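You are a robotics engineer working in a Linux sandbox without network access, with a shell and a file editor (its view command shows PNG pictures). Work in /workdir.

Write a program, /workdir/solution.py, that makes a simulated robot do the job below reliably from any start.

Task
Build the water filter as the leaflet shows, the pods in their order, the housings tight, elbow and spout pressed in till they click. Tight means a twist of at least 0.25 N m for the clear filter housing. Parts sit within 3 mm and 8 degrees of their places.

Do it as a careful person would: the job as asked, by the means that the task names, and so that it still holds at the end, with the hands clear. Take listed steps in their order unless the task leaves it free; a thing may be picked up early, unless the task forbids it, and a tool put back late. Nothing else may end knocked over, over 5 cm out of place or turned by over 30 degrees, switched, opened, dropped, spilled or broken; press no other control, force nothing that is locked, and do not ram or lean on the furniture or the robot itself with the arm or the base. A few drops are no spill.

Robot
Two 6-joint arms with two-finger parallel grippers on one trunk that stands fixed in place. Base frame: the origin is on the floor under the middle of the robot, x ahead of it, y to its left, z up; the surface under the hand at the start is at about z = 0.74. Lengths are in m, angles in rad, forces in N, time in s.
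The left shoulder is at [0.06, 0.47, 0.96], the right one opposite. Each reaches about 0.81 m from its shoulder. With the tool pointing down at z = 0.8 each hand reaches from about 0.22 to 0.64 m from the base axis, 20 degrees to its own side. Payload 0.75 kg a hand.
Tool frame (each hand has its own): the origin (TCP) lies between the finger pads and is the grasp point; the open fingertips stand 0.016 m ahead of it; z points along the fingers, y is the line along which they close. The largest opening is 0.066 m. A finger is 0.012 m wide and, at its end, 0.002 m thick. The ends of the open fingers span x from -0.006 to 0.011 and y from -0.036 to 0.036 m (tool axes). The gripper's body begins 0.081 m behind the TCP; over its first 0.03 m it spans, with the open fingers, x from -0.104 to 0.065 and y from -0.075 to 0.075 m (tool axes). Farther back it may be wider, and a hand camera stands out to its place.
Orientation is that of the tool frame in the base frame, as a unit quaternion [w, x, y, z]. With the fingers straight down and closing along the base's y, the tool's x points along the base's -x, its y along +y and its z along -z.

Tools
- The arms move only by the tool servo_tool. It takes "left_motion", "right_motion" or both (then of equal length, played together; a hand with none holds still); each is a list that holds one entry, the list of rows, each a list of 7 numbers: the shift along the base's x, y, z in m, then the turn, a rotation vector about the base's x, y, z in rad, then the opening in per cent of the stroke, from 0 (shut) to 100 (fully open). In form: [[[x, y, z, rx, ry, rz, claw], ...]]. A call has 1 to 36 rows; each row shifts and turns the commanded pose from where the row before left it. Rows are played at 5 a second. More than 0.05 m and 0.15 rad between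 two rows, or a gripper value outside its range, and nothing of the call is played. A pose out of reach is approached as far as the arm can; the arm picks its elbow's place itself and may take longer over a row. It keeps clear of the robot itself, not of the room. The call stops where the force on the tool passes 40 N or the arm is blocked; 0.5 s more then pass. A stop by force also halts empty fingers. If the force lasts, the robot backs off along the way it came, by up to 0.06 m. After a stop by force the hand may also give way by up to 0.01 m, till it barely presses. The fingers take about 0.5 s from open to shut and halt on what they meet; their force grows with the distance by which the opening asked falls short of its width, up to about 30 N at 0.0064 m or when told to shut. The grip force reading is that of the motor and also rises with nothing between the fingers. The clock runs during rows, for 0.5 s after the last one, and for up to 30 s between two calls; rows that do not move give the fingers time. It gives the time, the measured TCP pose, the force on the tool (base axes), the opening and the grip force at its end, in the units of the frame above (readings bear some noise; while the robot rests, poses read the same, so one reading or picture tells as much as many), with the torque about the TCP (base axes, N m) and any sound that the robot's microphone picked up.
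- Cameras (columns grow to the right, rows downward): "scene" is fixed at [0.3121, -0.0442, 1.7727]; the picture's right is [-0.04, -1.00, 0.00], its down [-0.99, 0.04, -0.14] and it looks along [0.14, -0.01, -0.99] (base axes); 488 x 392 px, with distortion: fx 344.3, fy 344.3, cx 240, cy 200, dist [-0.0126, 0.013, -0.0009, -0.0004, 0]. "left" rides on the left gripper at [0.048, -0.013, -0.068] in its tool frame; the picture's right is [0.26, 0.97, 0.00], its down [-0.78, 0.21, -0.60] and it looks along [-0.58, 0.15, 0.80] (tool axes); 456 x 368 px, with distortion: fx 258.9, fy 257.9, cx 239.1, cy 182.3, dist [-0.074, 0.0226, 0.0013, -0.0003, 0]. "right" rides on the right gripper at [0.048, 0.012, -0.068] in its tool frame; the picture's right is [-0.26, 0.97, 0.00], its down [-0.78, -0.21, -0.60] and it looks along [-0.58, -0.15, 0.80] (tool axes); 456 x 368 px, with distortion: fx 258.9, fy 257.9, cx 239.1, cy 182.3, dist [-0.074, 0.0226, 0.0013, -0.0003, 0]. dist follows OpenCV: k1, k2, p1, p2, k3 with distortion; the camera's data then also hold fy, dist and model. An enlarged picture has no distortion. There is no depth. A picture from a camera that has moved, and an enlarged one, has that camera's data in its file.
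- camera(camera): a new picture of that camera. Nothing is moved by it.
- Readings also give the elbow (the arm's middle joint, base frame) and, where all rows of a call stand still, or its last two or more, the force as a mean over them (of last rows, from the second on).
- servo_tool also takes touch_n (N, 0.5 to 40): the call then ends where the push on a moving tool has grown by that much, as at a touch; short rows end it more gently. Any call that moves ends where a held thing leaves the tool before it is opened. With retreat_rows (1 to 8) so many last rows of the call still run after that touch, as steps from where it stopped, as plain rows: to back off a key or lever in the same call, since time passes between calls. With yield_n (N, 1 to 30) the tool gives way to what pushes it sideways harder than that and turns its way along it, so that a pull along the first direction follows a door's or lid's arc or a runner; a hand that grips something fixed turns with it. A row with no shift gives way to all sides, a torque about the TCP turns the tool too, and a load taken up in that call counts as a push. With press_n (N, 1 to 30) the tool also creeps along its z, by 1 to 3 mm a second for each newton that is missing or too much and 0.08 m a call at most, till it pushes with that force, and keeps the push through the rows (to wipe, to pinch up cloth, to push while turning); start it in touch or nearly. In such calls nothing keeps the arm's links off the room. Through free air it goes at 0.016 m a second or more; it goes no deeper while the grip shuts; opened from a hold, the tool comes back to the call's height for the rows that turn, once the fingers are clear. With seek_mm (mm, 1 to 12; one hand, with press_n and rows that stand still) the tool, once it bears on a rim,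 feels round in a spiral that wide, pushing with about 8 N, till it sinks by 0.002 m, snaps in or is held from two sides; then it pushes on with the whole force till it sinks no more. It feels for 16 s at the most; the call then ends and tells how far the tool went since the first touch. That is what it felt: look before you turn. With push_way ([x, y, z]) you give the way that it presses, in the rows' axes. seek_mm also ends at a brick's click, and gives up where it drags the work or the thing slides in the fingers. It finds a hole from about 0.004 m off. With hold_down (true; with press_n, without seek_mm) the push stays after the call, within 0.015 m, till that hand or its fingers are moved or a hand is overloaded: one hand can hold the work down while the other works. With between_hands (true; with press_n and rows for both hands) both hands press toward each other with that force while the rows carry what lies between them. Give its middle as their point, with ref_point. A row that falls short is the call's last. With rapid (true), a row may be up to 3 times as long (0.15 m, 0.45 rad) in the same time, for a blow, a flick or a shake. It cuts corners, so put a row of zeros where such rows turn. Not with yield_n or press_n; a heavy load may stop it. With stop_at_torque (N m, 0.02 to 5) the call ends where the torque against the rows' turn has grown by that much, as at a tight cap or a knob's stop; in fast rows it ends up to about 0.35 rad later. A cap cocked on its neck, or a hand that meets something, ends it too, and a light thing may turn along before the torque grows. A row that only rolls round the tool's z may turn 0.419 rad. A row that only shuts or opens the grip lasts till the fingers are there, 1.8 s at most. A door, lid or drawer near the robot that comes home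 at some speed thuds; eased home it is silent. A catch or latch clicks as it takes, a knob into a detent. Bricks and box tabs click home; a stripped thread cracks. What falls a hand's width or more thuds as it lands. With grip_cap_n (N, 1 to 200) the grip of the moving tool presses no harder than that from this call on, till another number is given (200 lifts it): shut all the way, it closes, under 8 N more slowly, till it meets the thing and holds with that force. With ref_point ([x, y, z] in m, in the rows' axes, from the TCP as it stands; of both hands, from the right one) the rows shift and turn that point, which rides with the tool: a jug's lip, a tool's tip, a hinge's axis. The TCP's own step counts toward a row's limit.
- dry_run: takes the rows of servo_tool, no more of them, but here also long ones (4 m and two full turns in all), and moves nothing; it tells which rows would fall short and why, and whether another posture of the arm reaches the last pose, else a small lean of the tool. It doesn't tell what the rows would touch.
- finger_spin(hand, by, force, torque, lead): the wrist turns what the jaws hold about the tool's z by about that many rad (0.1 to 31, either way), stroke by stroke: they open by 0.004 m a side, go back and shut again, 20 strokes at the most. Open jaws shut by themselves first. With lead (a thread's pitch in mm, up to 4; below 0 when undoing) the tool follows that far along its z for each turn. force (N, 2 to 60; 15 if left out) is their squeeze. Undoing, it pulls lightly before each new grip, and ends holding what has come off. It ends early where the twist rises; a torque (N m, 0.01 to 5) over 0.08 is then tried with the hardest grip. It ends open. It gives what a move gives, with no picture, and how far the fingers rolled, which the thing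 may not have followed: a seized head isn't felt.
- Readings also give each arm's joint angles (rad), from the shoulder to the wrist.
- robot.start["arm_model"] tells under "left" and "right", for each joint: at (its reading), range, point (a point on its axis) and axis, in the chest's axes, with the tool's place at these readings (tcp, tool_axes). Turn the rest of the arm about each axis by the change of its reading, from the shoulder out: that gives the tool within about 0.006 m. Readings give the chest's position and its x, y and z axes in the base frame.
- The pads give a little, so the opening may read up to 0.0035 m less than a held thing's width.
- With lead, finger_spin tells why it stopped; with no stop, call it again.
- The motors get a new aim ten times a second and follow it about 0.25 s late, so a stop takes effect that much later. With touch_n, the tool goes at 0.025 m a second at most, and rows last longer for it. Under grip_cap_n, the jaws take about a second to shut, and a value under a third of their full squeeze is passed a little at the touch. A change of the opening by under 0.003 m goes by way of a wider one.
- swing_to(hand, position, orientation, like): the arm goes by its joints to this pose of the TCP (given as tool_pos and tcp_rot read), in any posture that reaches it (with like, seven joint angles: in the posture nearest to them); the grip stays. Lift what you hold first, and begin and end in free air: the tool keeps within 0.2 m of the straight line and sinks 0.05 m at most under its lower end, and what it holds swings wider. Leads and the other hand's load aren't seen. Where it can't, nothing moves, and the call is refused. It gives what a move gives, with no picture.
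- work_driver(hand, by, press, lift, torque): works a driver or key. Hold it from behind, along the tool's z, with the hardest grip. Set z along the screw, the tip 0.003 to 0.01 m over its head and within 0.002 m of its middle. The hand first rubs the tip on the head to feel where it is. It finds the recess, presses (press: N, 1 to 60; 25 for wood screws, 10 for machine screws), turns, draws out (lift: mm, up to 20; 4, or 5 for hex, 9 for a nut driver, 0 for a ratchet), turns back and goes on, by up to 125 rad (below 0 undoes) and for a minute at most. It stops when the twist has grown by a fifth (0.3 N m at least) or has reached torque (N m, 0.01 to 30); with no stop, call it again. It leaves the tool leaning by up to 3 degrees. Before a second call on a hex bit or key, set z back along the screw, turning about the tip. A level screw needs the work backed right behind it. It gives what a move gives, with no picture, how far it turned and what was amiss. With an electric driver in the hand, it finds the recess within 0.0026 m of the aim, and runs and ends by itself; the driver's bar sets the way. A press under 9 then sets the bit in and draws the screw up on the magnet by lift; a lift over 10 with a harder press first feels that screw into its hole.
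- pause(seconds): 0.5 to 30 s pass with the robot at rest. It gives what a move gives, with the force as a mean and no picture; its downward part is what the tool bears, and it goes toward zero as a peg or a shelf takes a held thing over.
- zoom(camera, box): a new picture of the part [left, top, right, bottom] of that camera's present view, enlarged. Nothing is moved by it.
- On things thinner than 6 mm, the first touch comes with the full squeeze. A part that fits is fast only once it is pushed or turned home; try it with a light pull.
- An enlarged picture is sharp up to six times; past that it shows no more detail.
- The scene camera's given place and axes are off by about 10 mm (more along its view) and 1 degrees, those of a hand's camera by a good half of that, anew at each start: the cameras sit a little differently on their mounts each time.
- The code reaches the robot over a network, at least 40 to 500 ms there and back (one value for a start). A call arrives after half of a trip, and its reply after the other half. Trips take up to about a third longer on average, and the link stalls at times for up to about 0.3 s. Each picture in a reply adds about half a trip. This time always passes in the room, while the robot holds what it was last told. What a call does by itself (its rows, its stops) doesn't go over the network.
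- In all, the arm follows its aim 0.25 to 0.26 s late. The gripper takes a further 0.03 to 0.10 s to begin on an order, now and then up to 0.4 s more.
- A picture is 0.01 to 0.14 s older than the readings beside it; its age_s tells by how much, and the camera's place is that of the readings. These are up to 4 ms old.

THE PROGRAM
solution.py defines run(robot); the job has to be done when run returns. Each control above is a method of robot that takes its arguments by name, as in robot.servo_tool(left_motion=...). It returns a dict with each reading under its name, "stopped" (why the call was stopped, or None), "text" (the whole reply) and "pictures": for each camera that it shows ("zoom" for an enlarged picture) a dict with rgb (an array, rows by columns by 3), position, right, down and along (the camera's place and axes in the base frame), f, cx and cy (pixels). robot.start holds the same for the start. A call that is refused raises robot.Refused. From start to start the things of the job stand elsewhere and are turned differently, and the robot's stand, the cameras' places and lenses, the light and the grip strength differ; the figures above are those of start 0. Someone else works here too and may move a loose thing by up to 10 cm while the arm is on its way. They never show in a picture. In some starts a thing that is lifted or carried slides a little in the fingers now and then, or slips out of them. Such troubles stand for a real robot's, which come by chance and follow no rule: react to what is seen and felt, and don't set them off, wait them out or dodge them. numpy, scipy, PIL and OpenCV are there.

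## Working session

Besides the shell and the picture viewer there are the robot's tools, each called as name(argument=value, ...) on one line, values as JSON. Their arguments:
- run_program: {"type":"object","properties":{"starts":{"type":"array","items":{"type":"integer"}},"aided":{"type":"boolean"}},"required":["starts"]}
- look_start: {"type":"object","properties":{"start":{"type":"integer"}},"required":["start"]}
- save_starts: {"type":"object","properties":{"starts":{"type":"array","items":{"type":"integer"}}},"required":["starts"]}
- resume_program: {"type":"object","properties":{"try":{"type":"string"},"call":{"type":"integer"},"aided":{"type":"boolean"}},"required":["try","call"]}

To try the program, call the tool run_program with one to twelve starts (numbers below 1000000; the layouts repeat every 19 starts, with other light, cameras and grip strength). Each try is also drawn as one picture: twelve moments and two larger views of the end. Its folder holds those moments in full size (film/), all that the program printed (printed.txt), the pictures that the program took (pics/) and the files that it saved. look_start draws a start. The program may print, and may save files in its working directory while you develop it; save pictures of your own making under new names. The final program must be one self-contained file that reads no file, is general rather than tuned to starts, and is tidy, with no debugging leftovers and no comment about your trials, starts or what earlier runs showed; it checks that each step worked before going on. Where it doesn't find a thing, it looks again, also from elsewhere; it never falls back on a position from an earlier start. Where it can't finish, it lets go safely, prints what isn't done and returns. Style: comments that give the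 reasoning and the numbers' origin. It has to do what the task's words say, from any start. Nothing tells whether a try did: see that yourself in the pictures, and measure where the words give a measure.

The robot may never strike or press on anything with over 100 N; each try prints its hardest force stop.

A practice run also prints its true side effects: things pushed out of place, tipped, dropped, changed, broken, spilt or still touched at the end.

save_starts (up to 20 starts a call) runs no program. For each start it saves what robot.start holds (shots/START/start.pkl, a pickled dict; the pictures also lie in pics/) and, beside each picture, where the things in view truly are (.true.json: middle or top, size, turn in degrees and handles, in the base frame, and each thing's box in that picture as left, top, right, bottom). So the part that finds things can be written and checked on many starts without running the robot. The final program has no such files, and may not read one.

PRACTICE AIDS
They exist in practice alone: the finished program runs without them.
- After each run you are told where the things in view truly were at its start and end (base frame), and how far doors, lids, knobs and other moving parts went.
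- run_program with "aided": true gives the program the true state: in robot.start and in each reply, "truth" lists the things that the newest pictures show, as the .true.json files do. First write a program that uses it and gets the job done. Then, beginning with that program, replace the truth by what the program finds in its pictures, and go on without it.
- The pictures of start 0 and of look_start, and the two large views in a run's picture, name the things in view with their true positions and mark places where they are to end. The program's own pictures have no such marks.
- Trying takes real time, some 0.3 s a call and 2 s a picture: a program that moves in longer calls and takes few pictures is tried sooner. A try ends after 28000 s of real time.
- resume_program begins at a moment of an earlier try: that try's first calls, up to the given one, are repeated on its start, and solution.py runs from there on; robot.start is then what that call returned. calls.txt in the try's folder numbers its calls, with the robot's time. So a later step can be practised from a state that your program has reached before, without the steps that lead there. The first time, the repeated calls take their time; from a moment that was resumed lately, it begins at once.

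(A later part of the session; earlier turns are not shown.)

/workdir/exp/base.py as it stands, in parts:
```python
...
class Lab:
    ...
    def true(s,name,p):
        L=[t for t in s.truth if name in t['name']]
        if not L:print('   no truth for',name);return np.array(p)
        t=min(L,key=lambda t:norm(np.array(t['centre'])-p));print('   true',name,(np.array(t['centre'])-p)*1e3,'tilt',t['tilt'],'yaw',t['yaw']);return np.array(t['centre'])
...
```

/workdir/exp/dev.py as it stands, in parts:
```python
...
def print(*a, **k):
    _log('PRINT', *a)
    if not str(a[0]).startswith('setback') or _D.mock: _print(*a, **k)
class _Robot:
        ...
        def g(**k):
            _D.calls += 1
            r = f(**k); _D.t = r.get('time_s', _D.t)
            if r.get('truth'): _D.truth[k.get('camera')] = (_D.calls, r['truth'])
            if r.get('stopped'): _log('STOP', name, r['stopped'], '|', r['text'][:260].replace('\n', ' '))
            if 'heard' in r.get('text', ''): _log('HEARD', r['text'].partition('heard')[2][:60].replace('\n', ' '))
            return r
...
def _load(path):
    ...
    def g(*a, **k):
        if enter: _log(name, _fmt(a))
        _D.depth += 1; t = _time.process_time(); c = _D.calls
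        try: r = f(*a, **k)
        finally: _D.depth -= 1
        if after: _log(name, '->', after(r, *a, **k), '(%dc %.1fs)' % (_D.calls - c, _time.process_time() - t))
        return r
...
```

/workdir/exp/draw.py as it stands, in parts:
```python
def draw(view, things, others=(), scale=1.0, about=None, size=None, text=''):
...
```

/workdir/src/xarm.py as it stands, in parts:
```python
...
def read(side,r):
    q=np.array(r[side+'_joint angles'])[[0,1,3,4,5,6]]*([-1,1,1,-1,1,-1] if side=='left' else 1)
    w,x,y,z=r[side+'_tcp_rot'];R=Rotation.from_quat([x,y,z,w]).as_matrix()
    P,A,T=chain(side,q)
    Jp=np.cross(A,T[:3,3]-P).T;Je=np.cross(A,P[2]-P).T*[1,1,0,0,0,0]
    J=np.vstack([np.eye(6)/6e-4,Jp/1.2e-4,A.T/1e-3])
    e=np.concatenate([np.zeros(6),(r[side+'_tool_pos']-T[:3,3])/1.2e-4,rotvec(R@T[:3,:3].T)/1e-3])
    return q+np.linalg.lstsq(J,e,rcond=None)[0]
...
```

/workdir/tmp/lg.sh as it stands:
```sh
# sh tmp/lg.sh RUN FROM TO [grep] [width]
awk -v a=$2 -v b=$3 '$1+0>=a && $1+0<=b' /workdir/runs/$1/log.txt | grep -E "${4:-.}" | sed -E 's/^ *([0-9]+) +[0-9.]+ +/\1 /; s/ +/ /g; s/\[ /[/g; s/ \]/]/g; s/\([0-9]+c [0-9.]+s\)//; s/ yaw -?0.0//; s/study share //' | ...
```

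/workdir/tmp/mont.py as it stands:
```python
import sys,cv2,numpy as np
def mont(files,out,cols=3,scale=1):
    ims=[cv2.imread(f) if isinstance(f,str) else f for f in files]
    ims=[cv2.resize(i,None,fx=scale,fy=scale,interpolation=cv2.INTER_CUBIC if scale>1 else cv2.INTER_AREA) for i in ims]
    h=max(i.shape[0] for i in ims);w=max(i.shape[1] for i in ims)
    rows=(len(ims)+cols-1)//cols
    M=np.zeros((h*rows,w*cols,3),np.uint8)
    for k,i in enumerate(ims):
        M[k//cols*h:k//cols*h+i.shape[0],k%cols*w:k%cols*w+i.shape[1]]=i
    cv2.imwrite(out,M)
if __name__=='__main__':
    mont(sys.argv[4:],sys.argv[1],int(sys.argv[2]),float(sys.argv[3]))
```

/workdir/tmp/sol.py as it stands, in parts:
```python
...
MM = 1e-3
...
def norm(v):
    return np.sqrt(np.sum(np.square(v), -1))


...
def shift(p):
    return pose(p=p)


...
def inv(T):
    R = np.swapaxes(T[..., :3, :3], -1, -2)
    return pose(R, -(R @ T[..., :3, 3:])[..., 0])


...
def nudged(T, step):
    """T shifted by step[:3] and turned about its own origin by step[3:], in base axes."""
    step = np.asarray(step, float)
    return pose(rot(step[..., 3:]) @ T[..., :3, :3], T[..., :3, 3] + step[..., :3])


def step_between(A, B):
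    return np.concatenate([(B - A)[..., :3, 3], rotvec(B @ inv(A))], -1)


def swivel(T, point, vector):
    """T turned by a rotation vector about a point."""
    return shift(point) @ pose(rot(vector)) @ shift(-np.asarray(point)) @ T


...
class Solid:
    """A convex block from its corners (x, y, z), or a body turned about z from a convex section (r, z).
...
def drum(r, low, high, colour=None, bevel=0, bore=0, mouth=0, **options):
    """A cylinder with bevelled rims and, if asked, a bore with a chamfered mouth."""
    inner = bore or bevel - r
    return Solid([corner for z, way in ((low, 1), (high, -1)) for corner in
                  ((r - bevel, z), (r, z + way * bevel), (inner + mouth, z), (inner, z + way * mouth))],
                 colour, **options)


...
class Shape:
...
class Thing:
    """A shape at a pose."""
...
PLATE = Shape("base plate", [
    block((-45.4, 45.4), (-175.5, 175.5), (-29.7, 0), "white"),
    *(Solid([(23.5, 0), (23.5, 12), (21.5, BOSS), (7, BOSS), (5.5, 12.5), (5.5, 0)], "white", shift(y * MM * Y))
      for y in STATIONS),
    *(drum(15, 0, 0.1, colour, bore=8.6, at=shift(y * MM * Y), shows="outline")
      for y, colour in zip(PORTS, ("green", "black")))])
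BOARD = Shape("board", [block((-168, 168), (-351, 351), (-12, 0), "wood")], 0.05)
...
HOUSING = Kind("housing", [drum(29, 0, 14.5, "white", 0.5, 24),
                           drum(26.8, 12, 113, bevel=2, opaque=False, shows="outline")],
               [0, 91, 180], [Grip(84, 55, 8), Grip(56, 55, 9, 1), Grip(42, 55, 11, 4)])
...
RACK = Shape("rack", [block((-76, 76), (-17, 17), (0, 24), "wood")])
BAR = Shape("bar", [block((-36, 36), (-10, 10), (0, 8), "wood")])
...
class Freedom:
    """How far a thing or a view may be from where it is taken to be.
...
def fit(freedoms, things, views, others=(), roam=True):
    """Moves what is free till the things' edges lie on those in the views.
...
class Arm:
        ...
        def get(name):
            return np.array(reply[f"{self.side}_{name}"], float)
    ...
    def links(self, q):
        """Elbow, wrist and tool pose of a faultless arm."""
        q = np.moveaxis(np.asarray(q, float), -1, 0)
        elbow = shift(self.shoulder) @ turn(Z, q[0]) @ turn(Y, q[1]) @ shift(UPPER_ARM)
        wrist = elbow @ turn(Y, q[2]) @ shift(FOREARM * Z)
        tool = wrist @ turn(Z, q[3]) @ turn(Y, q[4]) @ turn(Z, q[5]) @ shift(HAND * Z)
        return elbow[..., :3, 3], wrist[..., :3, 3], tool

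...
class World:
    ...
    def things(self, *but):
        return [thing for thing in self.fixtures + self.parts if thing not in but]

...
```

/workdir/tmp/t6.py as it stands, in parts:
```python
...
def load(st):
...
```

View /workdir/tmp/m.png

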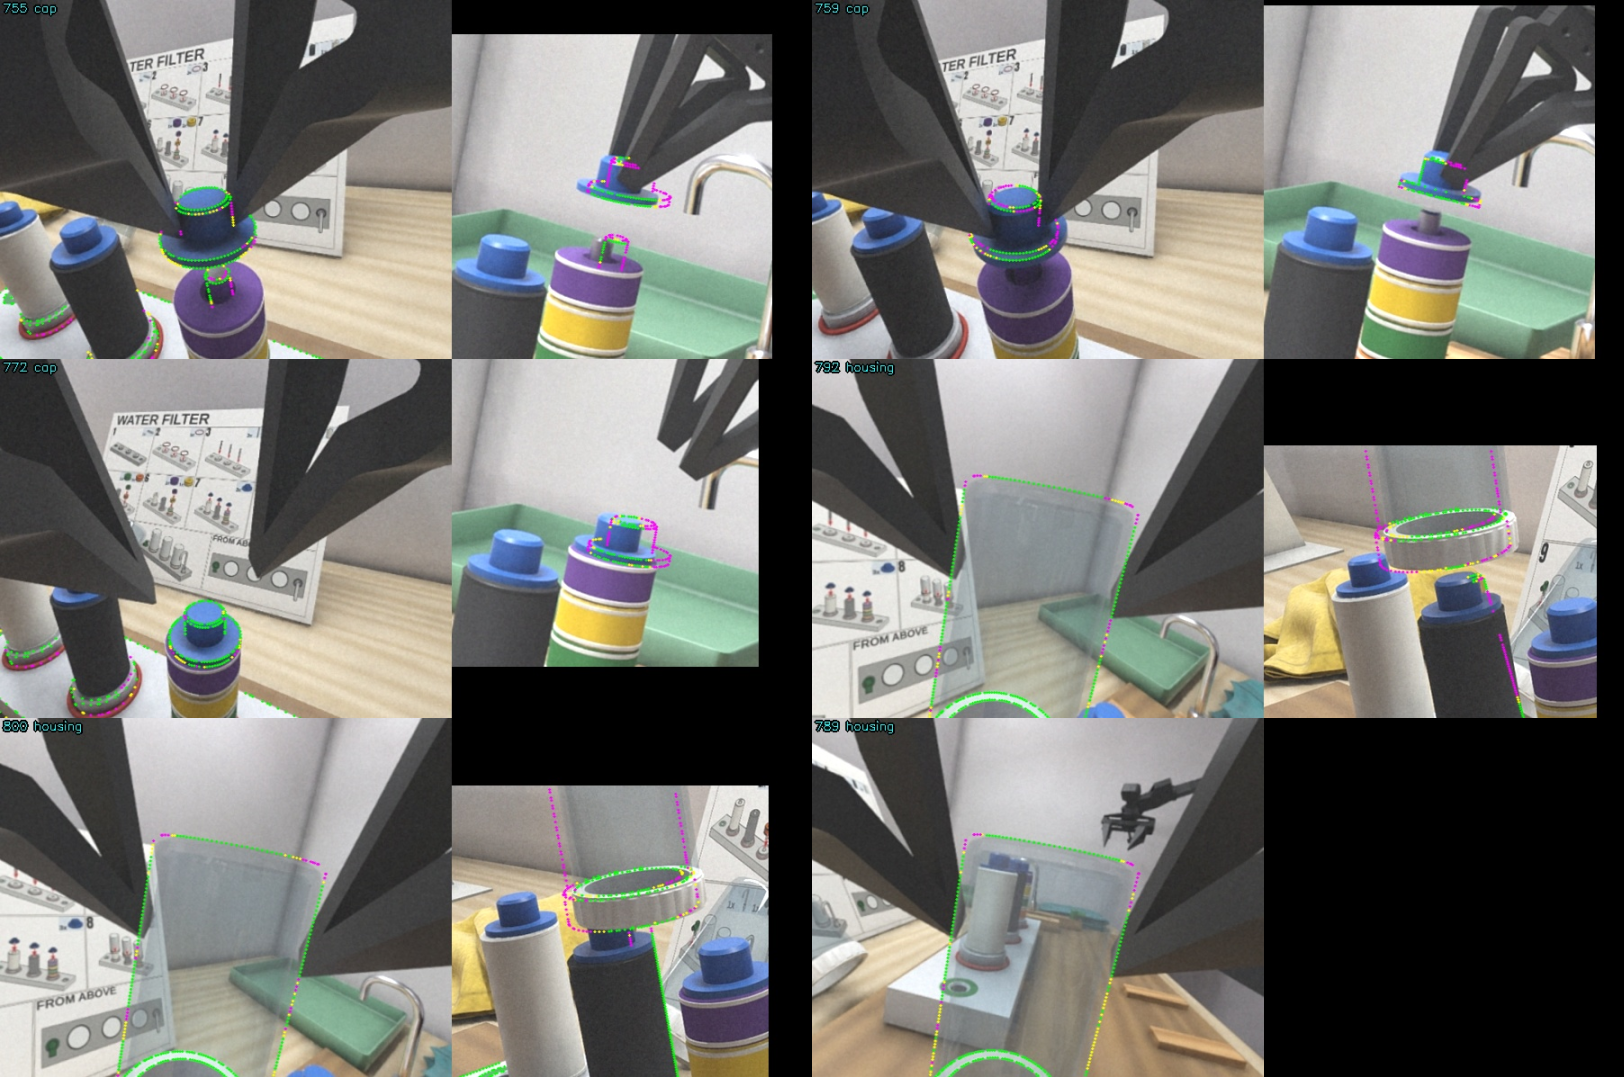

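```bash
cd /workdir && cat > tmp/h1.py <<'E'
exec(open('/workdir/tmp/dl.py').read())
ims=[]
for c in (785,834,912):
    h,views,fr,plate=_load(f'runs/026_start8/v/{c:04d}.pkl')
    for v in views:
        im=draw(v,[],scale=640/(v.high-v.low)[1])
        ims.append(im[:638])
print([i.shape for i in ims])
w=max(ims[0].shape[1]+ims[1].shape[1],ims[2].shape[1]+ims[3].shape[1])
r=[np.hstack(ims[:2]),np.hstack(ims[2:])]
cv2.imwrite('tmp/m.png',np.vstack([np.pad(x,((0,0),(0,w-x.shape[1]),(0,0))) for x in r]))
E
python tmp/h1.py; python - <<'E'
import json,glob
for s in (0,3,8):
    for t in json.load(open(glob.glob(f'/workdir/shots/{s}/pics/*scene*.true.json')[0])):
        if 'housing' in str(t): print(t)
E
```

```text
[(638, 803, 3), (638, 803, 3), (638, 803, 3), (638, 785, 3)]
```

View /workdir/tmp/m.png

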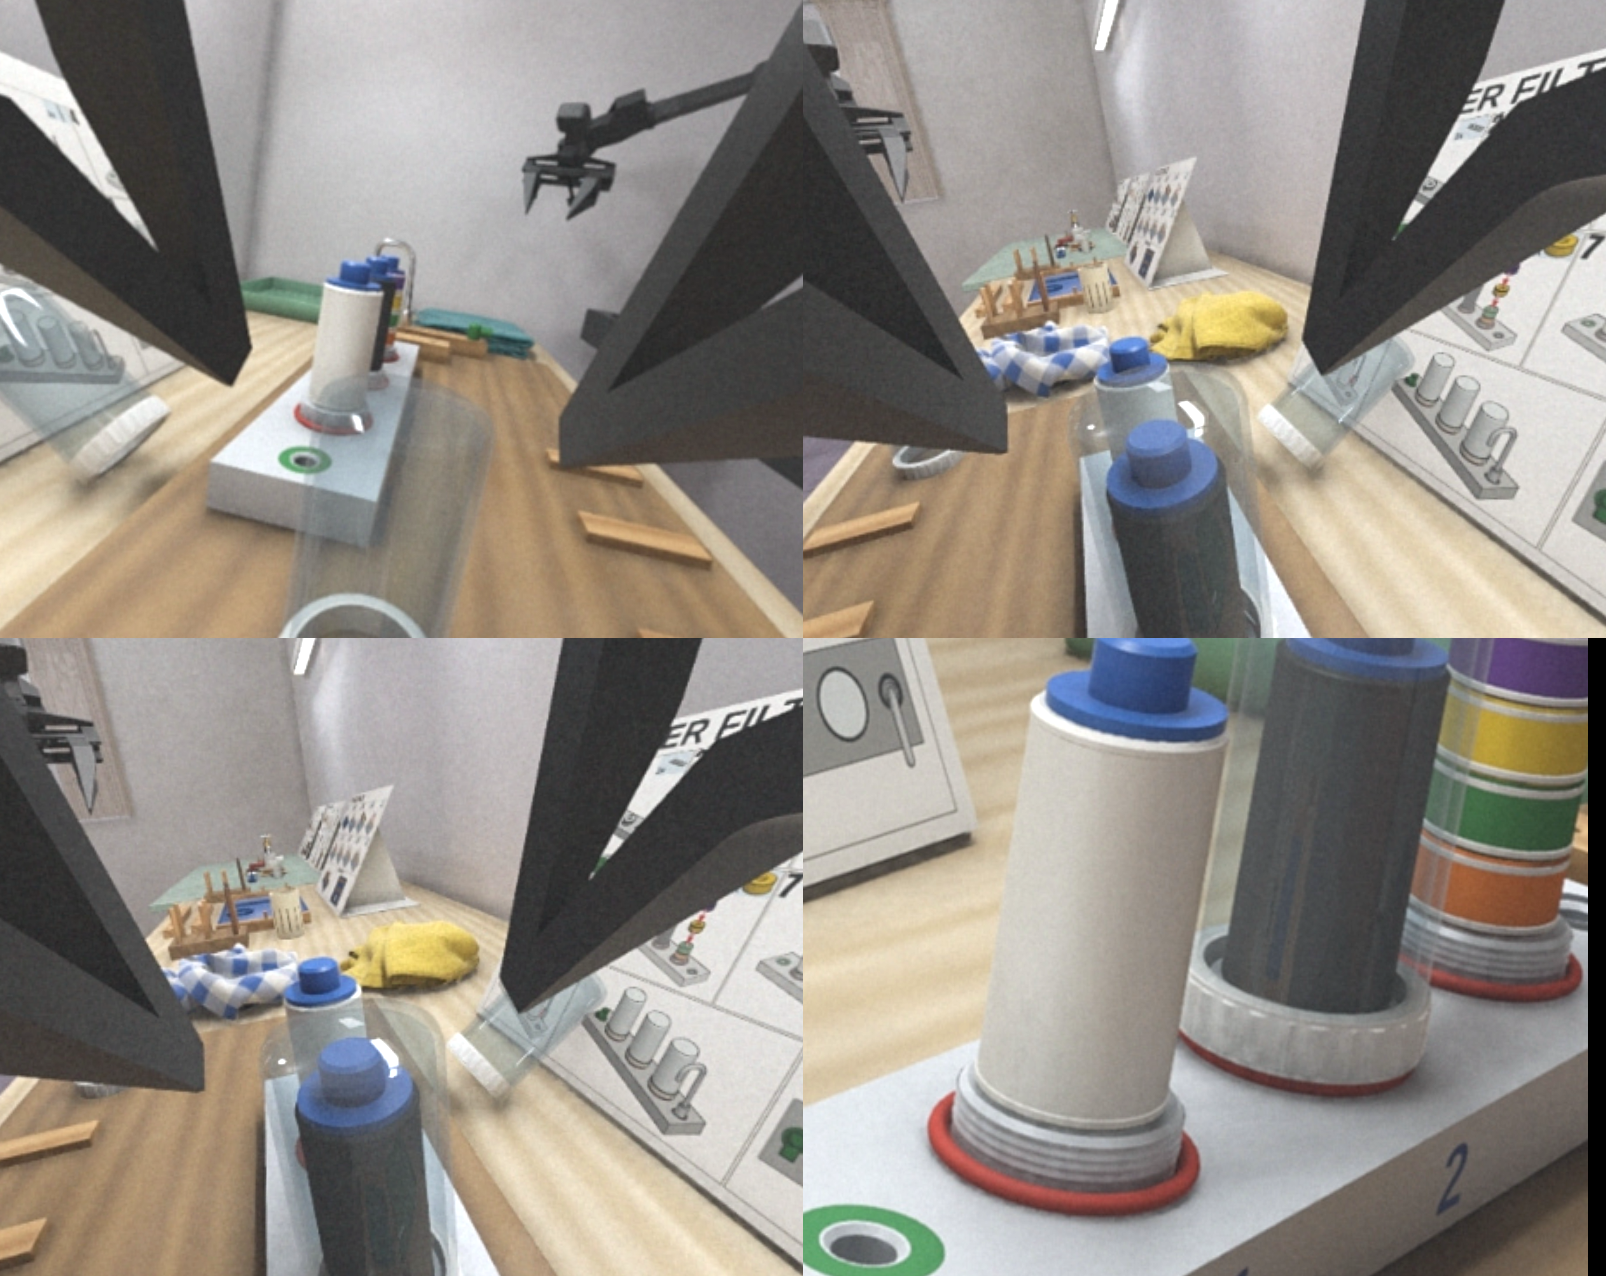

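```bash
cd /workdir && python - <<'E'
import json,glob
seen=set()
for s in range(19):
  for f in glob.glob(f'/workdir/shots/{s}/pics/*.true.json'):
    d=json.load(open(f)); L=d if isinstance(d,list) else [v for v in d.values() if isinstance(v,list)][0]
    for t in L:
        n=t['name']
        if n not in seen and t.get('tilt',0)==0: seen.add(n);print({k:v for k,v in t.items() if k!='box'})
E
cat > tmp/h2.py <<'E'
exec(open('/workdir/tmp/dl.py').read())
data=[]
for c in (785,789,792,808,817,825,834,912,923,927,931,938,960,964,985):
    h,views,fr,plate=_load(f'runs/026_start8/v/{c:04d}.pkl')
    if fr[0].subject.shape is HOUSING: data.append((c,h,views[:1],fr[0].subject.T))
def mk(r0,r1,H,b):
    prof=[(-r0,12),(r0,12)]+[(r1-b+b*np.cos(a),H-b+b*np.sin(a)) for a in np.linspace(0,np.pi/2,5)]+[(-r1+b,H)]
    return Shape('h',[drum(29,0,14.5,'white',.5,24),Solid(prof,opaque=False,shows='outline')])
for r in (26.5,27,27.5):
  for H in (113,114,115,116):
    o=[]
    for b in (4,6,8):
        S=mk(r,r,H,b);tot=[]
        for c,h,views,T in data:
            t=Thing(S,T);tot.append(fit([Freedom(t,2*MM,.02,shift(t.middle))],[t],views,[x for x in h.world.things() if x.shape is not HOUSING],roam=False)[0])
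        o.append(round(np.mean(tot),3))
    print(r,H,*o)
E
python tmp/h2.py
```

```text
{'name': 'red sealing ring', 'centre': [0.34, 0.17, 0.762], 'size': [0.056, 0.056, 0.004], 'yaw': -90.0, 'tilt': 0, 'foot_top_z': [0.76, 0.764]}
{'name': 'steel core tube', 'centre': [0.48, -0.265, 0.809], 'size': [0.01, 0.01, 0.103], 'yaw': -90.0, 'tilt': 0, 'foot_top_z': [0.758, 0.861]}
{'name': 'blue end cap', 'centre': [0.408, 0.05, 0.76], 'size': [0.036, 0.036, 0.016], 'yaw': -2.0, 'tilt': 0, 'foot_top_z': [0.752, 0.768]}
{'name': 'white cartridge', 'centre': [0.454, -0.207, 0.792], 'size': [0.039, 0.039, 0.08], 'yaw': -115.0, 'tilt': 0, 'foot_top_z': [0.752, 0.832]}
{'name': 'black cartridge', 'centre': [0.651, -0.282, 0.78], 'size': [0.039, 0.039, 0.08], 'yaw': -22.0, 'tilt': 0, 'foot_top_z': [0.74, 0.82]}
{'name': 'orange mineral pod', 'centre': [0.415, -0.039, 0.762], 'size': [0.039, 0.039, 0.02], 'yaw': -53.0, 'tilt': 0, 'foot_top_z': [0.752, 0.772]}
{'name': 'green mineral pod', 'centre': [0.411, -0.136, 0.762], 'size': [0.039, 0.039, 0.02], 'yaw': 149.0, 'tilt': 0, 'foot_top_z': [0.752, 0.772]}
{'name': 'yellow mineral pod', 'centre': [0.401, -0.272, 0.762], 'size': [0.039, 0.039, 0.02], 'yaw': 3.0, 'tilt': 0, 'foot_top_z': [0.752, 0.772]}
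{'name': 'purple mineral pod', 'centre': [0.32, -0.266, 0.762], 'size': [0.039, 0.039, 0.02], 'yaw': -38.0, 'tilt': 0, 'foot_top_z': [0.752, 0.772]}
{'name': 'clear filter housing', 'centre': [0.471, 0.247, 0.808], 'size': [0.058, 0.058, 0.113], 'yaw': 1.0, 'tilt': 0, 'foot_top_z': [0.752, 0.865]}
26.5 113 0.556 0.558 0.553
26.5 114 0.557 0.56 0.561
26.5 115 0.545 0.558 0.563
26.5 116 0.54 0.558 0.561
27 113 0.566 0.561 0.555
27 114 0.559 0.563 0.563
27 115 0.547 0.562 0.562
27 116 0.548 0.557 0.564
27.5 113 0.575 0.565 0.569
27.5 114 0.573 0.579 0.57
27.5 115 0.564 0.568 0.572
27.5 116 0.563 0.569 0.578
```

```bash
cd /workdir && cat > tmp/h2.py <<'E'
exec(open('/workdir/tmp/dl.py').read())
data=[]
for c in (785,789,792,808,817,825,834,912,923,927,931,938,960,964,985):
    h,views,fr,plate=_load(f'runs/026_start8/v/{c:04d}.pkl')
    if fr[0].subject.shape is HOUSING:
        for v in views:
            t=Thing(HOUSING,fr[0].subject.T);oth=[x for x in h.world.things() if x.shape is not HOUSING]
            fit([Freedom(t,4*MM,.03,shift(t.middle))],[t],[v],oth)
            data.append((c,oth,[v],t.T))
def mk(r0,r1,b,hc,bore,rc,bev):
    H=113
    prof=[(-r0,hc),(r0,hc)]+[(r1-b+b*np.cos(a),H-b+b*np.sin(a)) for a in np.linspace(0,np.pi/2,5)]+[(-r1+b,H)]
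    return Shape('h',[drum(rc,0,hc,'white',bev,bore),Solid(prof,opaque=False,shows='outline')])
def score(p):
    S=mk(p[0],*p);tot=[]
    for c,oth,views,T in data:
        t=Thing(S,T);f=Freedom(t,4*MM,.03,shift(t.middle));fit([f],[t],views,oth,roam=False);tot.append(fit([f],[t],views,oth,roam=False)[0])
    return np.mean(tot)
p=[27.5,4,14.5,24,29,.5]
for it in range(2):
  for i,vals in enumerate([(26.5,27,27.5,28,28.5),(2,3,4,5,6,8),(12,13,13.5,14,14.5,15),(23,23.5,24,24.5,25,25.5),(28.6,29,29.4),(0.2,.5,1,1.5)]):
    s=[score(p[:i]+[v]+p[i+1:]) for v in vals];p[i]=vals[int(np.argmax(s))];print(i,vals,np.round(s,3).tolist())
E
time python tmp/h2.py
```

```text
0 (26.5, 27, 27.5, 28, 28.5) [0.591, 0.602, 0.607, 0.61, 0.619]
1 (2, 3, 4, 5, 6, 8) [0.607, 0.612, 0.619, 0.617, 0.62, 0.617]
2 (12, 13, 13.5, 14, 14.5, 15) [0.58, 0.598, 0.607, 0.616, 0.62, 0.611]
3 (23, 23.5, 24, 24.5, 25, 25.5) [0.632, 0.629, 0.62, 0.601, 0.589, 0.575]
4 (28.6, 29, 29.4) [0.626, 0.632, 0.627]
5 (0.2, 0.5, 1, 1.5) [0.632, 0.632, 0.62, 0.608]
0 (26.5, 27, 27.5, 28, 28.5) [0.603, 0.615, 0.624, 0.626, 0.632]
1 (2, 3, 4, 5, 6, 8) [0.622, 0.626, 0.63, 0.633, 0.632, 0.638]
2 (12, 13, 13.5, 14, 14.5, 15) [0.609, 0.628, 0.64, 0.641, 0.638, 0.624]
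3 (23, 23.5, 24, 24.5, 25, 25.5) [0.641, 0.642, 0.631, 0.611, 0.593, 0.574]
4 (28.6, 29, 29.4) [0.636, 0.642, 0.642]
5 (0.2, 0.5, 1, 1.5) [0.642, 0.633, 0.614, 0.592]
real	0m30.267s
user	0m30.081s
sys	0m0.167s
```

```bash
cd /workdir && for s in 8 2 3; do grep -E "calibrate ->|insert|study.*plate" runs/026_start$s/log.txt | awk '/calibrate/{print; next} /insert/{n=$4" "$5" "$6" "$(NF-1); c=0; next} {c++; if(c==1){match($0,/plate \[[^]]*\]/); p=substr($0,RSTART,RLENGTH); match($0,/share \[[^]]*\]/); print $1,n,p,substr($0,RSTART,RLENGTH)}}' | sed -E 's/ +/ /g'; done; ls runs/026_start8/pics | head -8; head -30 runs/026_start8/calls.txt | cut -c1-150
```

```text
 25 40.0 calibrate -> 0.47 [-2. 6.9 -2.8] [ -7.1 2.8 -14.5 -33.4 -25.7 4.8] (0c 5.3s)
 44 76.5 calibrate -> 0.45 [ 0.8 -0.1 0.2] [-20. 1.1 0.3 35.5 25.1 -19.9] (0c 5.3s)
77 L ring at 1 plate [-0.7 0.1 1.6 1.7 4.8 5. ] share [0.9 0.7]
109 R ring at 2 plate [-1.3 -1.3 -0.6 -1.2 2.7 -6.6] share [0.88 0.64]
138 R ring at 3 plate [-0.2 -0.4 0.1 1.8 4. -5.6] share [0.84 0.56]
167 R ring at 3 plate [ -2.8 -0.3 -0.8 2.4 2.9 -16.1] share [0.84 0.62]
221 R tube at 1 plate [-2.5 -0. -1.5 -0.6 6.6 -6.2] share [0.77 0.63]
256 R tube at 2 plate [-1.8 0.2 -0.3 0.6 5. -3.2] share [0.81 0.63]
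286 R tube at 3 plate [-0.7 0.1 -0.4 2.1 3.5 -2.9] share [0.72 0.55]
318 R white cartridge 1 plate [-0.8 -0.5 -0.6 1.5 0.7 -6.6] share [0.62 0.73 0.55]
364 R black cartridge 2 plate [-1.4 0.5 0.2 0.7 1. -3.9] share [0.76 0.7 0.61]
405 R orange pod 3 plate [-0.2 1.2 0.5 2.4 0.3 -2.5] share [0.65 0.74 0.62]
439 R green pod 3 plate [-0.7 -0.2 -0.9 1.6 -0.7 -1.9] share [0.56 0.73 0.64]
473 R yellow pod 3 plate [-0.9 0.4 -0.3 2.6 0.4 -3.4] share [0.66 0.63 0.63]
501 R purple pod 3 plate [-0.8 0.5 0.5 2.7 -1.2 -3.1] share [0.69 0.6 0.6 ]
536 L cap at 1 plate [-1.7 -0.9 -1. 0.9 0.2 1.6] share [0.71 0.5 0.66]
568 R cap at 2 plate [-1.9 0.5 -1.1 2.2 -1.6 -4. ] share [0.66 0.34 0.64]
642 L cap at 2 plate [-3. 1.4 -0.5 -1.2 0.1 1.7] share [0.69 0.24 0.74]
712 R cap at 2 plate [-2.5 0.5 -0.3 -0.5 -1.5 -7.5] share [0.65 0.4 0.65]
755 R cap at 3 plate [-0.7 0.6 0.4 0.6 0.1 -3.4] share [0.54 0.36 0.71]
792 L housing at 2 plate [-0.7 1. 1. -1.9 0.1 4.2] share [0.54 0.3 0.85]
934 L housing at 1 plate [-1.2 0. -0.5 0.3 0.1 -5.9] share [0.61 0. 0.44]
 25 40.4 calibrate -> 0.45 [ 6.7 -11. 1.4] [-6. 3. 5.4 9.6 37.7 65.7] (0c 5.7s)
 44 79.0 calibrate -> 0.41 [ -1.3 -15.1 -0.7] [ 2.1 1.6 -4.5 10.6 7.9 -2.9] (0c 5.6s)
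78 L ring at 1 plate [-0.7 -0.3 1.4 3.4 4.8 4.6] share [0.89 0.74]
107 R ring at 2 plate [-1.6 -1. 0. -1.1 4.5 -3.4] share [0.89 0.66]
135 R ring at 3 plate [-0.6 -0.3 0.3 0.3 3.8 -2.7] share [0.88 0.62]
166 R tube at 1 plate [-2.9 0.7 -1.1 -0. 6.9 -3.4] share [0.85 0.6 ]
198 R tube at 2 plate [-2.2 0.6 0.7 0.4 5.6 -1.6] share [0.82 0.66]
237 R tube at 3 plate [-1.2 0.3 0.2 2.1 4.8 0.1] share [0.77 0.56]
267 R white cartridge 1 plate [-1.9 0.1 0.8 0.8 1.2 -1.5] share [0.84 0.73 0.61]
310 R black cartridge 2 plate [-0.8 1.1 1.8 0.5 0.9 -0.7] share [0.8 0.76 0.59]
414 R black cartridge 2 plate [-0.6 -0.8 -1.6 1.2 0.1 -4.1] share [0.85 0.75 0.51]
512 R black cartridge 2 plate [-2.4 0.4 -0.3 1.6 0.9 -1.6] share [0.82 0.72 0.57]
 25 38.8 calibrate -> 0.55 [-3.2 -0. 0.5] [ 9.9 2.2 0.5 -6.4 25.7 -7.3] (0c 5.3s)
 44 74.5 calibrate -> 0.49 [-4.2 -5.5 -0.6] [ 2.7 0.4 -0.6 37.4 -33.6 3.6] (0c 5.2s)
79 L ring at 1 plate [-1.3 0. 1.4 2.8 2.7 4.1] share [0.9 0.68]
116 L ring at 1 plate [-1.4 -0.3 2. 1.3 3.1 3.6] share [0.86 0.63]
168 L ring at 1 plate [-1.5 0.8 1. 1.7 5.3 6.2] share [0.85 0.65]
000_left.json
000_left.png
000_right.json
000_right.png
000_scene.json
000_scene.png
004_scene.json
004_scene.png
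1 2.9 s swing_to
2 5.8 s swing_to
3 6.0 s camera
4 7.7 s zoom
5 8.1 s zoom
6 8.4 s zoom
7 8.8 s zoom
8 15.2 s servo_tool
9 15.5 s camera
10 18.1 s servo_tool
11 18.3 s camera
12 21.0 s servo_tool
13 21.2 s camera
14 24.9 s servo_tool
15 25.1 s camera
16 27.6 s servo_tool
17 27.9 s camera
18 31.5 s servo_tool
19 31.8 s camera
20 34.2 s servo_tool
21 34.5 s camera
22 37.5 s servo_tool
23 37.7 s camera
24 40.0 s servo_tool
25 40.2 s camera
26 48.6 s servo_tool
27 51.0 s servo_tool
28 51.2 s camera
29 53.8 s servo_tool
30 54.0 s camera
```

```bash
cd /workdir && sh tmp/lg.sh 026_start8 893 1018 . 230 | grep -v -E "settle|search" | sed -E 's/TRUE.*//' | head -90; cd runs/026_start8/v; for c in 0122 0299 0485 0772 0825 0834 0912 0950 0995; do [ -f $c.jpg ] && echo $c $(stat -c %Y $c.jpg) $(awk -v c=$c '$1+0==c+0{print $2; exit}' ../log.txt); done
```

```text
893 grip -> w 55.1 
894 twist -> -99 off [-0.4 -1.4 -0.8] 1.1deg Mz 0.13 F [-8. -11. 1.3] 
896 grip -> w 66.1 
897 twist -> 98 off [0.5 -1.3 -0.7] 0.7deg Mz -0.07 F [-9.5 -6.7 0.8] 
899 grip -> w 54.8 
900 STOP servo_tool stopped in row 23 (right hand): the torque grew by the amount asked; the commanded pose is now the measured one | time_s: 1441.1 left_tool_pos: [0.3187, 0.4232, 0.9994] left_tcp_rot: [0.29, 0.511, 0.785, -0.195
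902 grip -> w 66.1 
903 twist -> 93 off [0.8 -0.4 16.6] 1.9deg Mz -0.05 F [-11.5 -6.2 1.1] 
906 grip -> w 54.5 
907 STOP servo_tool stopped in row 3 (right hand): the torque grew by the amount asked; the commanded pose is now the measured one | time_s: 1454.3 left_tool_pos: [0.3187, 0.4231, 0.9994] left_tcp_rot: [0.29, 0.511, 0.785, -0.195]
907 release R base plate@[543. -32. 773.] t0
909 grip -> w 66.1 
912 [0.5 0.66] | housing d[-3.5 3.5 -5.] r2.9 tilt 2.6 | plate [1.6 0.3 -0.1 -1.2 3.5 -5.] | vs mouth [-1.8 2.3 -10.1] foot [-1.7 2.3 -6.4] 
913 travel -> off [-10.6 3.9 -4.1] 2.4deg q [-0.4 -0.4 2.3 0.7 1.2 -1.8] 
914 fill housing at station 1
918 survey -> missing [] weak [] 
918 access -> housing@[366. 256. 809.] t0 [] 0.2 
918 plan -> left c1.0 [housing@[366. 256. 809.] t0 c0.7 hd-75 tl35 q[-0.4 0.2 2.3 -1. 0.6 1.8]] [housing@[547. 57. 848.] t0 c0.2 hd-41 tl35 q[-0.7 0.7 1.2 0. 0.7 0.]] True 
918 pick L housing@[366. 256. 809.] t0 
918 reach_for L housing@[366. 256. 809.] t0 
919 travel -> off [-2.8 -0.4 -2.1] 0.4deg q [-0.3 -0. 2.3 -0.8 0.7 1.7] 
923 [0.6] | housing d[1.1 3. 2.5] r1.6 tilt 1.6 
927 [0.6] | housing d[1.3 3.2 3.] r1.8 tilt 1.8 
928 advance -> off [2.6 -0.3 0.8] 0.3deg F [-4.4 2.2 2.2] 
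929 grip -> w 55.1 
931 [0.65] | housing d[1.4 -2.1 -1.5] r0.8 tilt 2.1 
932 travel -> off [0.8 3.9 8.1] 0.5deg q [-0.7 0.6 0.9 0. 1. 0.] 
932 insert L housing at station 1 0.000
934 [0.61 0. 0.44] | housing d[2.7 -2.5 -4.] r1.0 tilt 1.3 | tube d[0.1 -0.1 0.] r0.1 tilt 0.9 | plate [-1.2 0. -0.5 0.3 0.1 -5.9] | vs mouth [4.6 1.9 110.4] foot [4.7 1.9 114.1] 
938 [0.6 0.08 0.44] | housing d[0.5 -0.1 -0.4] r0.1 tilt 0.1 | tube d[1.5 -0.7 -0.] r1.8 tilt 1.0 | plate [-0.1 -0.3 0.3 -0.2 0. -0.2] | vs mouth [0.6 2.6 94.5] foot [0.6 2.6 98.2] 
941 PRINT setback: the base plate is not where it was
943 travel -> off [-0.5 -1.4 -0.] 0.4deg q [-1. 0.8 1.1 -0. 0.7 0.1] 
943 set_down L 
944 [0.58] | housing d[0.2 -0.2 -0.4] r0.5 tilt 0.6 
947 advance -> off [2. 1.7 -0.3] 0.5deg F [1.8 -1.8 1.7] 
947 release L
948 grip -> w 66.1 
950 [0.57] | housing d[-1.2 1.8 -2.4] r1.2 tilt 0.8 
951 travel -> off [-1.9 0.4 -0.4] 1.1deg q [0.3 -0.4 2.3 -0.8 1.3 1.8] 
951 fill housing at station 1
955 survey -> missing [] weak [] 
955 access -> housing@[703. 118. 796.] t55 [] 2.9 
955 plan -> left c25.3 [housing@[703. 118. 796.] t55 c3.2 hd-19 tl53 q[-0.6 1.1 0.8 0.6 0.4 -1.]] [housing@[400. 252. 780.] t91 c9.6 hd-0 tl14 q[-0.6 0.4 2. 0.3 0.6 -0.9]] False 
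955 relay housing@[703. 118. 796.] t55 left c25.3 [housing@[703. 118. 796.] t55 c3.2 hd-19 tl53 q[-0.6 1.1 0.8 0.6 0.4 -1.]] [housing@[400. 252. 780.] t91 c9.6 hd-0 tl14 q[-0.6 0.4 2. 0.3 0.6 -0.9]]
955 pick L housing@[703. 118. 796.] t55 
955 reach_for L housing@[703. 118. 796.] t55 
956 travel -> off [-2.8 0.3 -2.9] 0.6deg q [-0.5 0.9 1.1 0.4 0.4 -0.8] 
960 [0.69] | housing d[-0.4 -0.4 -0.6] r0.6 tilt 53.9 
961 advance -> off [0.2 -0.2 0.4] 0.3deg F [-7.6 6. 3.9] 
962 grip -> w 54.8 
964 [0.58] | housing d[-2.1 -0.7 0.2] r1.0 tilt 55.3 
965 travel -> off [-3.1 1.1 -2.] 0.4deg q [-0.6 0.3 2. 0.3 0.6 -0.9] 
965 set_down L 
966 [0.5] | housing d[-0.4 -1.4 2.3] r0.5 tilt 91.7 
966 [0.52] | housing d[-0.3 -1.8 2.7] r0.4 tilt 90.8 
970 advance -> off [0.8 -0.6 3.8] 0.7deg F [-3.9 3.7 18.] 
970 release L
972 grip -> w 66.1 
974 [0.49] | housing d[-2.5 0.1 3.9] r1.9 tilt 92.2 
975 travel -> off [-0.6 -0.7 3.1] 0.9deg q [0.3 -0.4 2.3 -0.8 1.3 1.8] 
979 survey -> missing [] weak [] 
979 access -> housing@[398. 253. 785.] t92 [] 0.3 
979 plan -> left c4.7 [housing@[398. 253. 785.] t92 c2.6 hd-179 tl32 q[-0.4 0.9 1.2 -0.2 1.6 -0.4]] [housing@[547. 57. 848.] t0 c2.1 hd-91 tl60 q[-0.4 0.9 1.1 -1.1 1. 1.7]] True 
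979 pick L housing@[398. 253. 785.] t92 
979 reach_for L housing@[398. 253. 785.] t92 
980 travel -> off [-0.5 -1.1 -2.8] 0.7deg q [-0.4 0.9 1. -0.2 1.8 -0.4] 
983 [0.66] | housing d[4. -1.5 1.3] r2.6 tilt 89.6 
985 [0.59] | housing d[3.9 -1.5 0.7] r3.5 tilt 88.7 
986 advance -> off [0.9 -0.3 0.5] 0.2deg F [8.5 -3.7 -3.1] 
987 grip -> w 54.2 
989 [0.64] | housing d[-2.4 -0.6 -0.7] r2.2 tilt 91.0 
990 travel -> off [0.5 -0.3 -0.7] 0.5deg q [-0.4 0.8 1. -1.1 1.2 1.5] 
990 insert L housing at station 1 0.000
992 PRINT setback: the base plate is not where it was
994 travel -> off [0.4 -0.4 -1.4] 0.4deg q [-0.1 0.9 1.1 -0.9 1.8 2.2] 
994 set_down L 
995 [0.59] | housing d[0.2 0.8 -0.2] r0.8 tilt 1.1 
997 advance -> off [-0.3 0.2 -0.8] 0.4deg F [-6.6 0.5 2.4] 
997 release L
998 grip -> w 66.1 
1000 [0.65] | housing d[-1.6 -3.8 1.9] r2.4 tilt 2.0 
1001 travel -> off [-2.2 -1.4 1.1] 1.0deg q [0.3 -0.4 2.3 -0.8 1.3 1.8] 
1001 fill housing at station 1
1005 survey -> missing [] weak [] 
1005 access -> housing@[475. 246. 809.] t2 [] 0.2 
1005 plan -> left c0.8 [housing@[475. 246. 809.] t2 c0.5 hd5 tl34 q[-0.7 0.4 1.9 0.9 0.6 -1.5]] [housing@[547. 57. 848.] t0 c0.2 hd-41 tl35 q[-0.7 0.7 1.2 0. 0.7 0.]] True 
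1005 pick L housing@[475. 246. 809.] t2 
1005 reach_for L housing@[475. 246. 809.] t2 
1006 travel -> off [0.7 0.1 -4.1] 0.8deg q [-0.7 0.2 2. 0.8 0.7 -1.4] 
1009 [0.65] | housing d[-1.5 -2.4 2.6] r3.7 tilt 2.1 
0122 1798008600 225.7
0299 1798009092 483.3
0485 1798009628 761.3
0772 1798010394 1178.4
0825 1798010596 1253.4
0834 1798010613 1273.4
0912 1798011293 1458.7
0950 1798011385 1518.5
0995 1798011496 1599.5
```

```bash
cd /workdir && cat > tmp/c1.py <<'E'
exec(open('/workdir/tmp/dl.py').read())
import pickle
out={}
for run in ('026_start8','026_start2'):
    J=_load(f'runs/{run}/ck_0058.pkl') if os.path.exists(f'runs/{run}/ck_0058.pkl') else _load(glob.glob(f'runs/{run}/ck_*')[0])
    fx=[t for t in J.world.fixtures if t.shape in (PLATE,BOARD,RACK,BAR)]
    D=[]
    for f in sorted(glob.glob(f'runs/{run}/v/0*.pkl')):
        c=int(f[-8:-4])
        if c>830 or (run[-1]=='2' and c>330): break
        h,views,fr,plate=_load(f)
        for v,eye in zip(views,(h.eye,h.other)):
            if D and any(d['side']==eye.name and norm(d['q']-eye.arm.q)<.06 and c-d['c']<40 for d in D): continue
            oth=[t for t in h.world.things() if t.shape not in (PLATE,BOARD,RACK,BAR)]
            T0=v.T;F=Freedom(v,2*MM,.008);sh=fit([F],fx,[v],oth)
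            F=Freedom(v,10*MM,.04);sh=fit([F],fx,[v],oth,roam=False)
            D.append(dict(c=c,side=eye.name,q=eye.arm.q,T=v.T,K=F.knowledge,sp=F.spread,sh=max(sh),T0=T0,own=eye is h.eye))
    out[run]=D
pickle.dump(out,open('tmp/c1.pkl','wb'))
print({k:len(v) for k,v in out.items()})
E
time python tmp/c1.py
cat > tmp/c2.py <<'E'
exec(open('/workdir/tmp/dl.py').read())
import pickle
out=pickle.load(open('tmp/c1.pkl','rb'))
def grav(arm,q):
    def U(q):
        e,w,t=arm.links(q);return .8*(e[...,2]+.96)/2+.7*(e[...,2]+w[...,2])/2+.9*(t@np.array([-.015,0,-.115,1]))[...,2]
    return -9.8*np.stack([(U(q+1e-5*d)-U(q))/1e-5 for d in np.eye(6)],-1)
for run,D in out.items():
    J=_load(glob.glob(f'runs/{run}/ck_*')[0])
    for h in J.hands:
        arm,eye=h.arm,h.eye;d=[x for x in D if x['side']==arm.side and x['sh']>.45]
        q=np.array([x['q'] for x in d]);seen=np.array([x['T'] for x in d]);g=grav(arm,q);own=np.array([x['own'] for x in d])
        W=np.array([np.linalg.inv(np.linalg.cholesky(np.linalg.inv(x['K'])*np.outer(x['sp'],x['sp'])+np.diag(np.repeat([.3e-3,1e-3],3)**2))) for x in d])
        def P(e,mode):
            dq=arm.joint_error+e[3:9]*.03
            if 'f' in mode:dq=dq+e[15:21]*.01*(g-g.mean(0))
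            if 'b' in mode:dq=dq+e[21:27]*.01*np.tanh(g/.05)
            if 's' in mode:dq=dq+e[27:33]*.01*(q-q.mean(0))
            B=shift(arm.base_error+e[:3]*.01)
            if 't' in mode:B=swivel(B,arm.shoulder,np.r_[e[33:35]*.01,0])
            return B@arm.links(q+dq)[2]@eye.mount@nudged(np.eye(4),e[9:15]*.006)
        def res(e,mode):return (W@step_between(seen,P(e,mode))[...,None])[...,0]
        print(run,arm.side,len(d),own.sum(),'as is',np.sqrt(np.median(np.sum(res(np.zeros(35),'')**2,1)[own])).round(2),np.sqrt(np.median(np.sum(res(np.zeros(35),'')**2,1)[~own])).round(2))
        for mode in ('','t','f','b','s','fbst'):
            s=least_squares(lambda e:np.r_[e,res(e,mode).ravel()],np.zeros(35),loss='soft_l1',f_scale=1.5);r=np.sum(res(s.x,mode)**2,1);e=s.x*10
            print('  %5s cost %.0f own %.2f park %.2f'%(mode,s.cost,np.sqrt(np.median(r[own])),np.sqrt(np.median(r[~own]))),*[e[a:b] for m,a,b in (('f',16,21),('b',24,27),('s',27,33),('t',33,35)) if m in mode])
E
python tmp/c2.py
```

```text
{'026_start8': 143, '026_start2': 47}
026_start8 left 45 31 as is 9.13 7.74
        cost 508 own 5.91 park 6.82
      t cost 448 own 5.46 park 7.24 [-1.1 12.8]
      f cost 502 own 5.79 park 6.92 [-0.4  2.   8.4 -2.4  2.1]
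      b cost 499 own 6.06 park 6.83 [ 2.4 -1.  18.9]
      s cost 480 own 5.91 park 6.50 [ 6.9  6.   3.9 -7.5 -0.6 -4.1]
   fbst cost 404 own 4.96 park 6.58 [ 1.8  1.7 -5.7 -3.7  0.3] [ 4.  -5.8  6.8] [ 7.2  1.9  4.6  1.1 -5.6 -2.4] [-3.6  9.3]
026_start8 right 92 87 as is 7.24 7.44
        cost 1016 own 5.70 park 9.44
      t cost 922 own 5.56 park 6.66 [7.1 1.9]
      f cost 982 own 5.36 park 8.28 [-1.8  1.9  6.1  1.7  4.5]
      b cost 1007 own 5.64 park 9.40 [-0.6 -1.5  4.6]
      s cost 917 own 5.65 park 6.73 [ 6.9 -3.2  1.1 -0.5  3.1  2.2]
   fbst cost 842 own 5.03 park 4.91 [ 0.7 -1.8  5.8  8.2  0.5] [-0.5 -1.8 16.5] [ 6.7 -0.4  2.6 -0.   2.9  0.6] [8.2 0.3]
026_start2 left 12 6 as is 6.27 6.93
        cost 42 own 2.13 park 3.08
      t cost 38 own 1.70 park 3.03 [ 8.  -3.4]
      f cost 39 own 1.66 park 2.97 [ 0.1 -3.7  9.  15.5  1.2]
      b cost 39 own 1.88 park 3.29 [1.9 3.3 2. ]
      s cost 34 own 1.17 park 2.82 [10.6  6.5  5.9 -6.7 -6.1  0.7]
   fbst cost 33 own 1.20 park 2.78 [ 0.1 -2.9  1.7 -1.5  0.2] [2.8 1.2 4.8] [ 7.4  8.3  4.6 -4.  -2.3 -1.3] [ 3.7 -2.8]
026_start2 right 35 34 as is 5.29 8.76
        cost 179 own 3.10 park 9.97
      t cost 149 own 2.88 park 11.41 [0.2 8.1]
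      f cost 173 own 3.11 park 8.67 [-0.2  2.3 -5.6 -7.4  1.1]
      b cost 178 own 3.07 park 9.83 [-0.6 -0.7  3.3]
      s cost 173 own 3.00 park 8.15 [1.3 2.1 2.4 3.  6.  0.1]
   fbst cost 138 own 2.71 park 11.95 [ 0.5  1.  -9.8 -8.7  0.2] [-0.4  1.2  4.4] [ 2.1  2.4  1.7 -4.4  0.8  1. ] [0.3 8.7]
real	0m35.923s
user	0m34.951s
sys	0m0.624s
```

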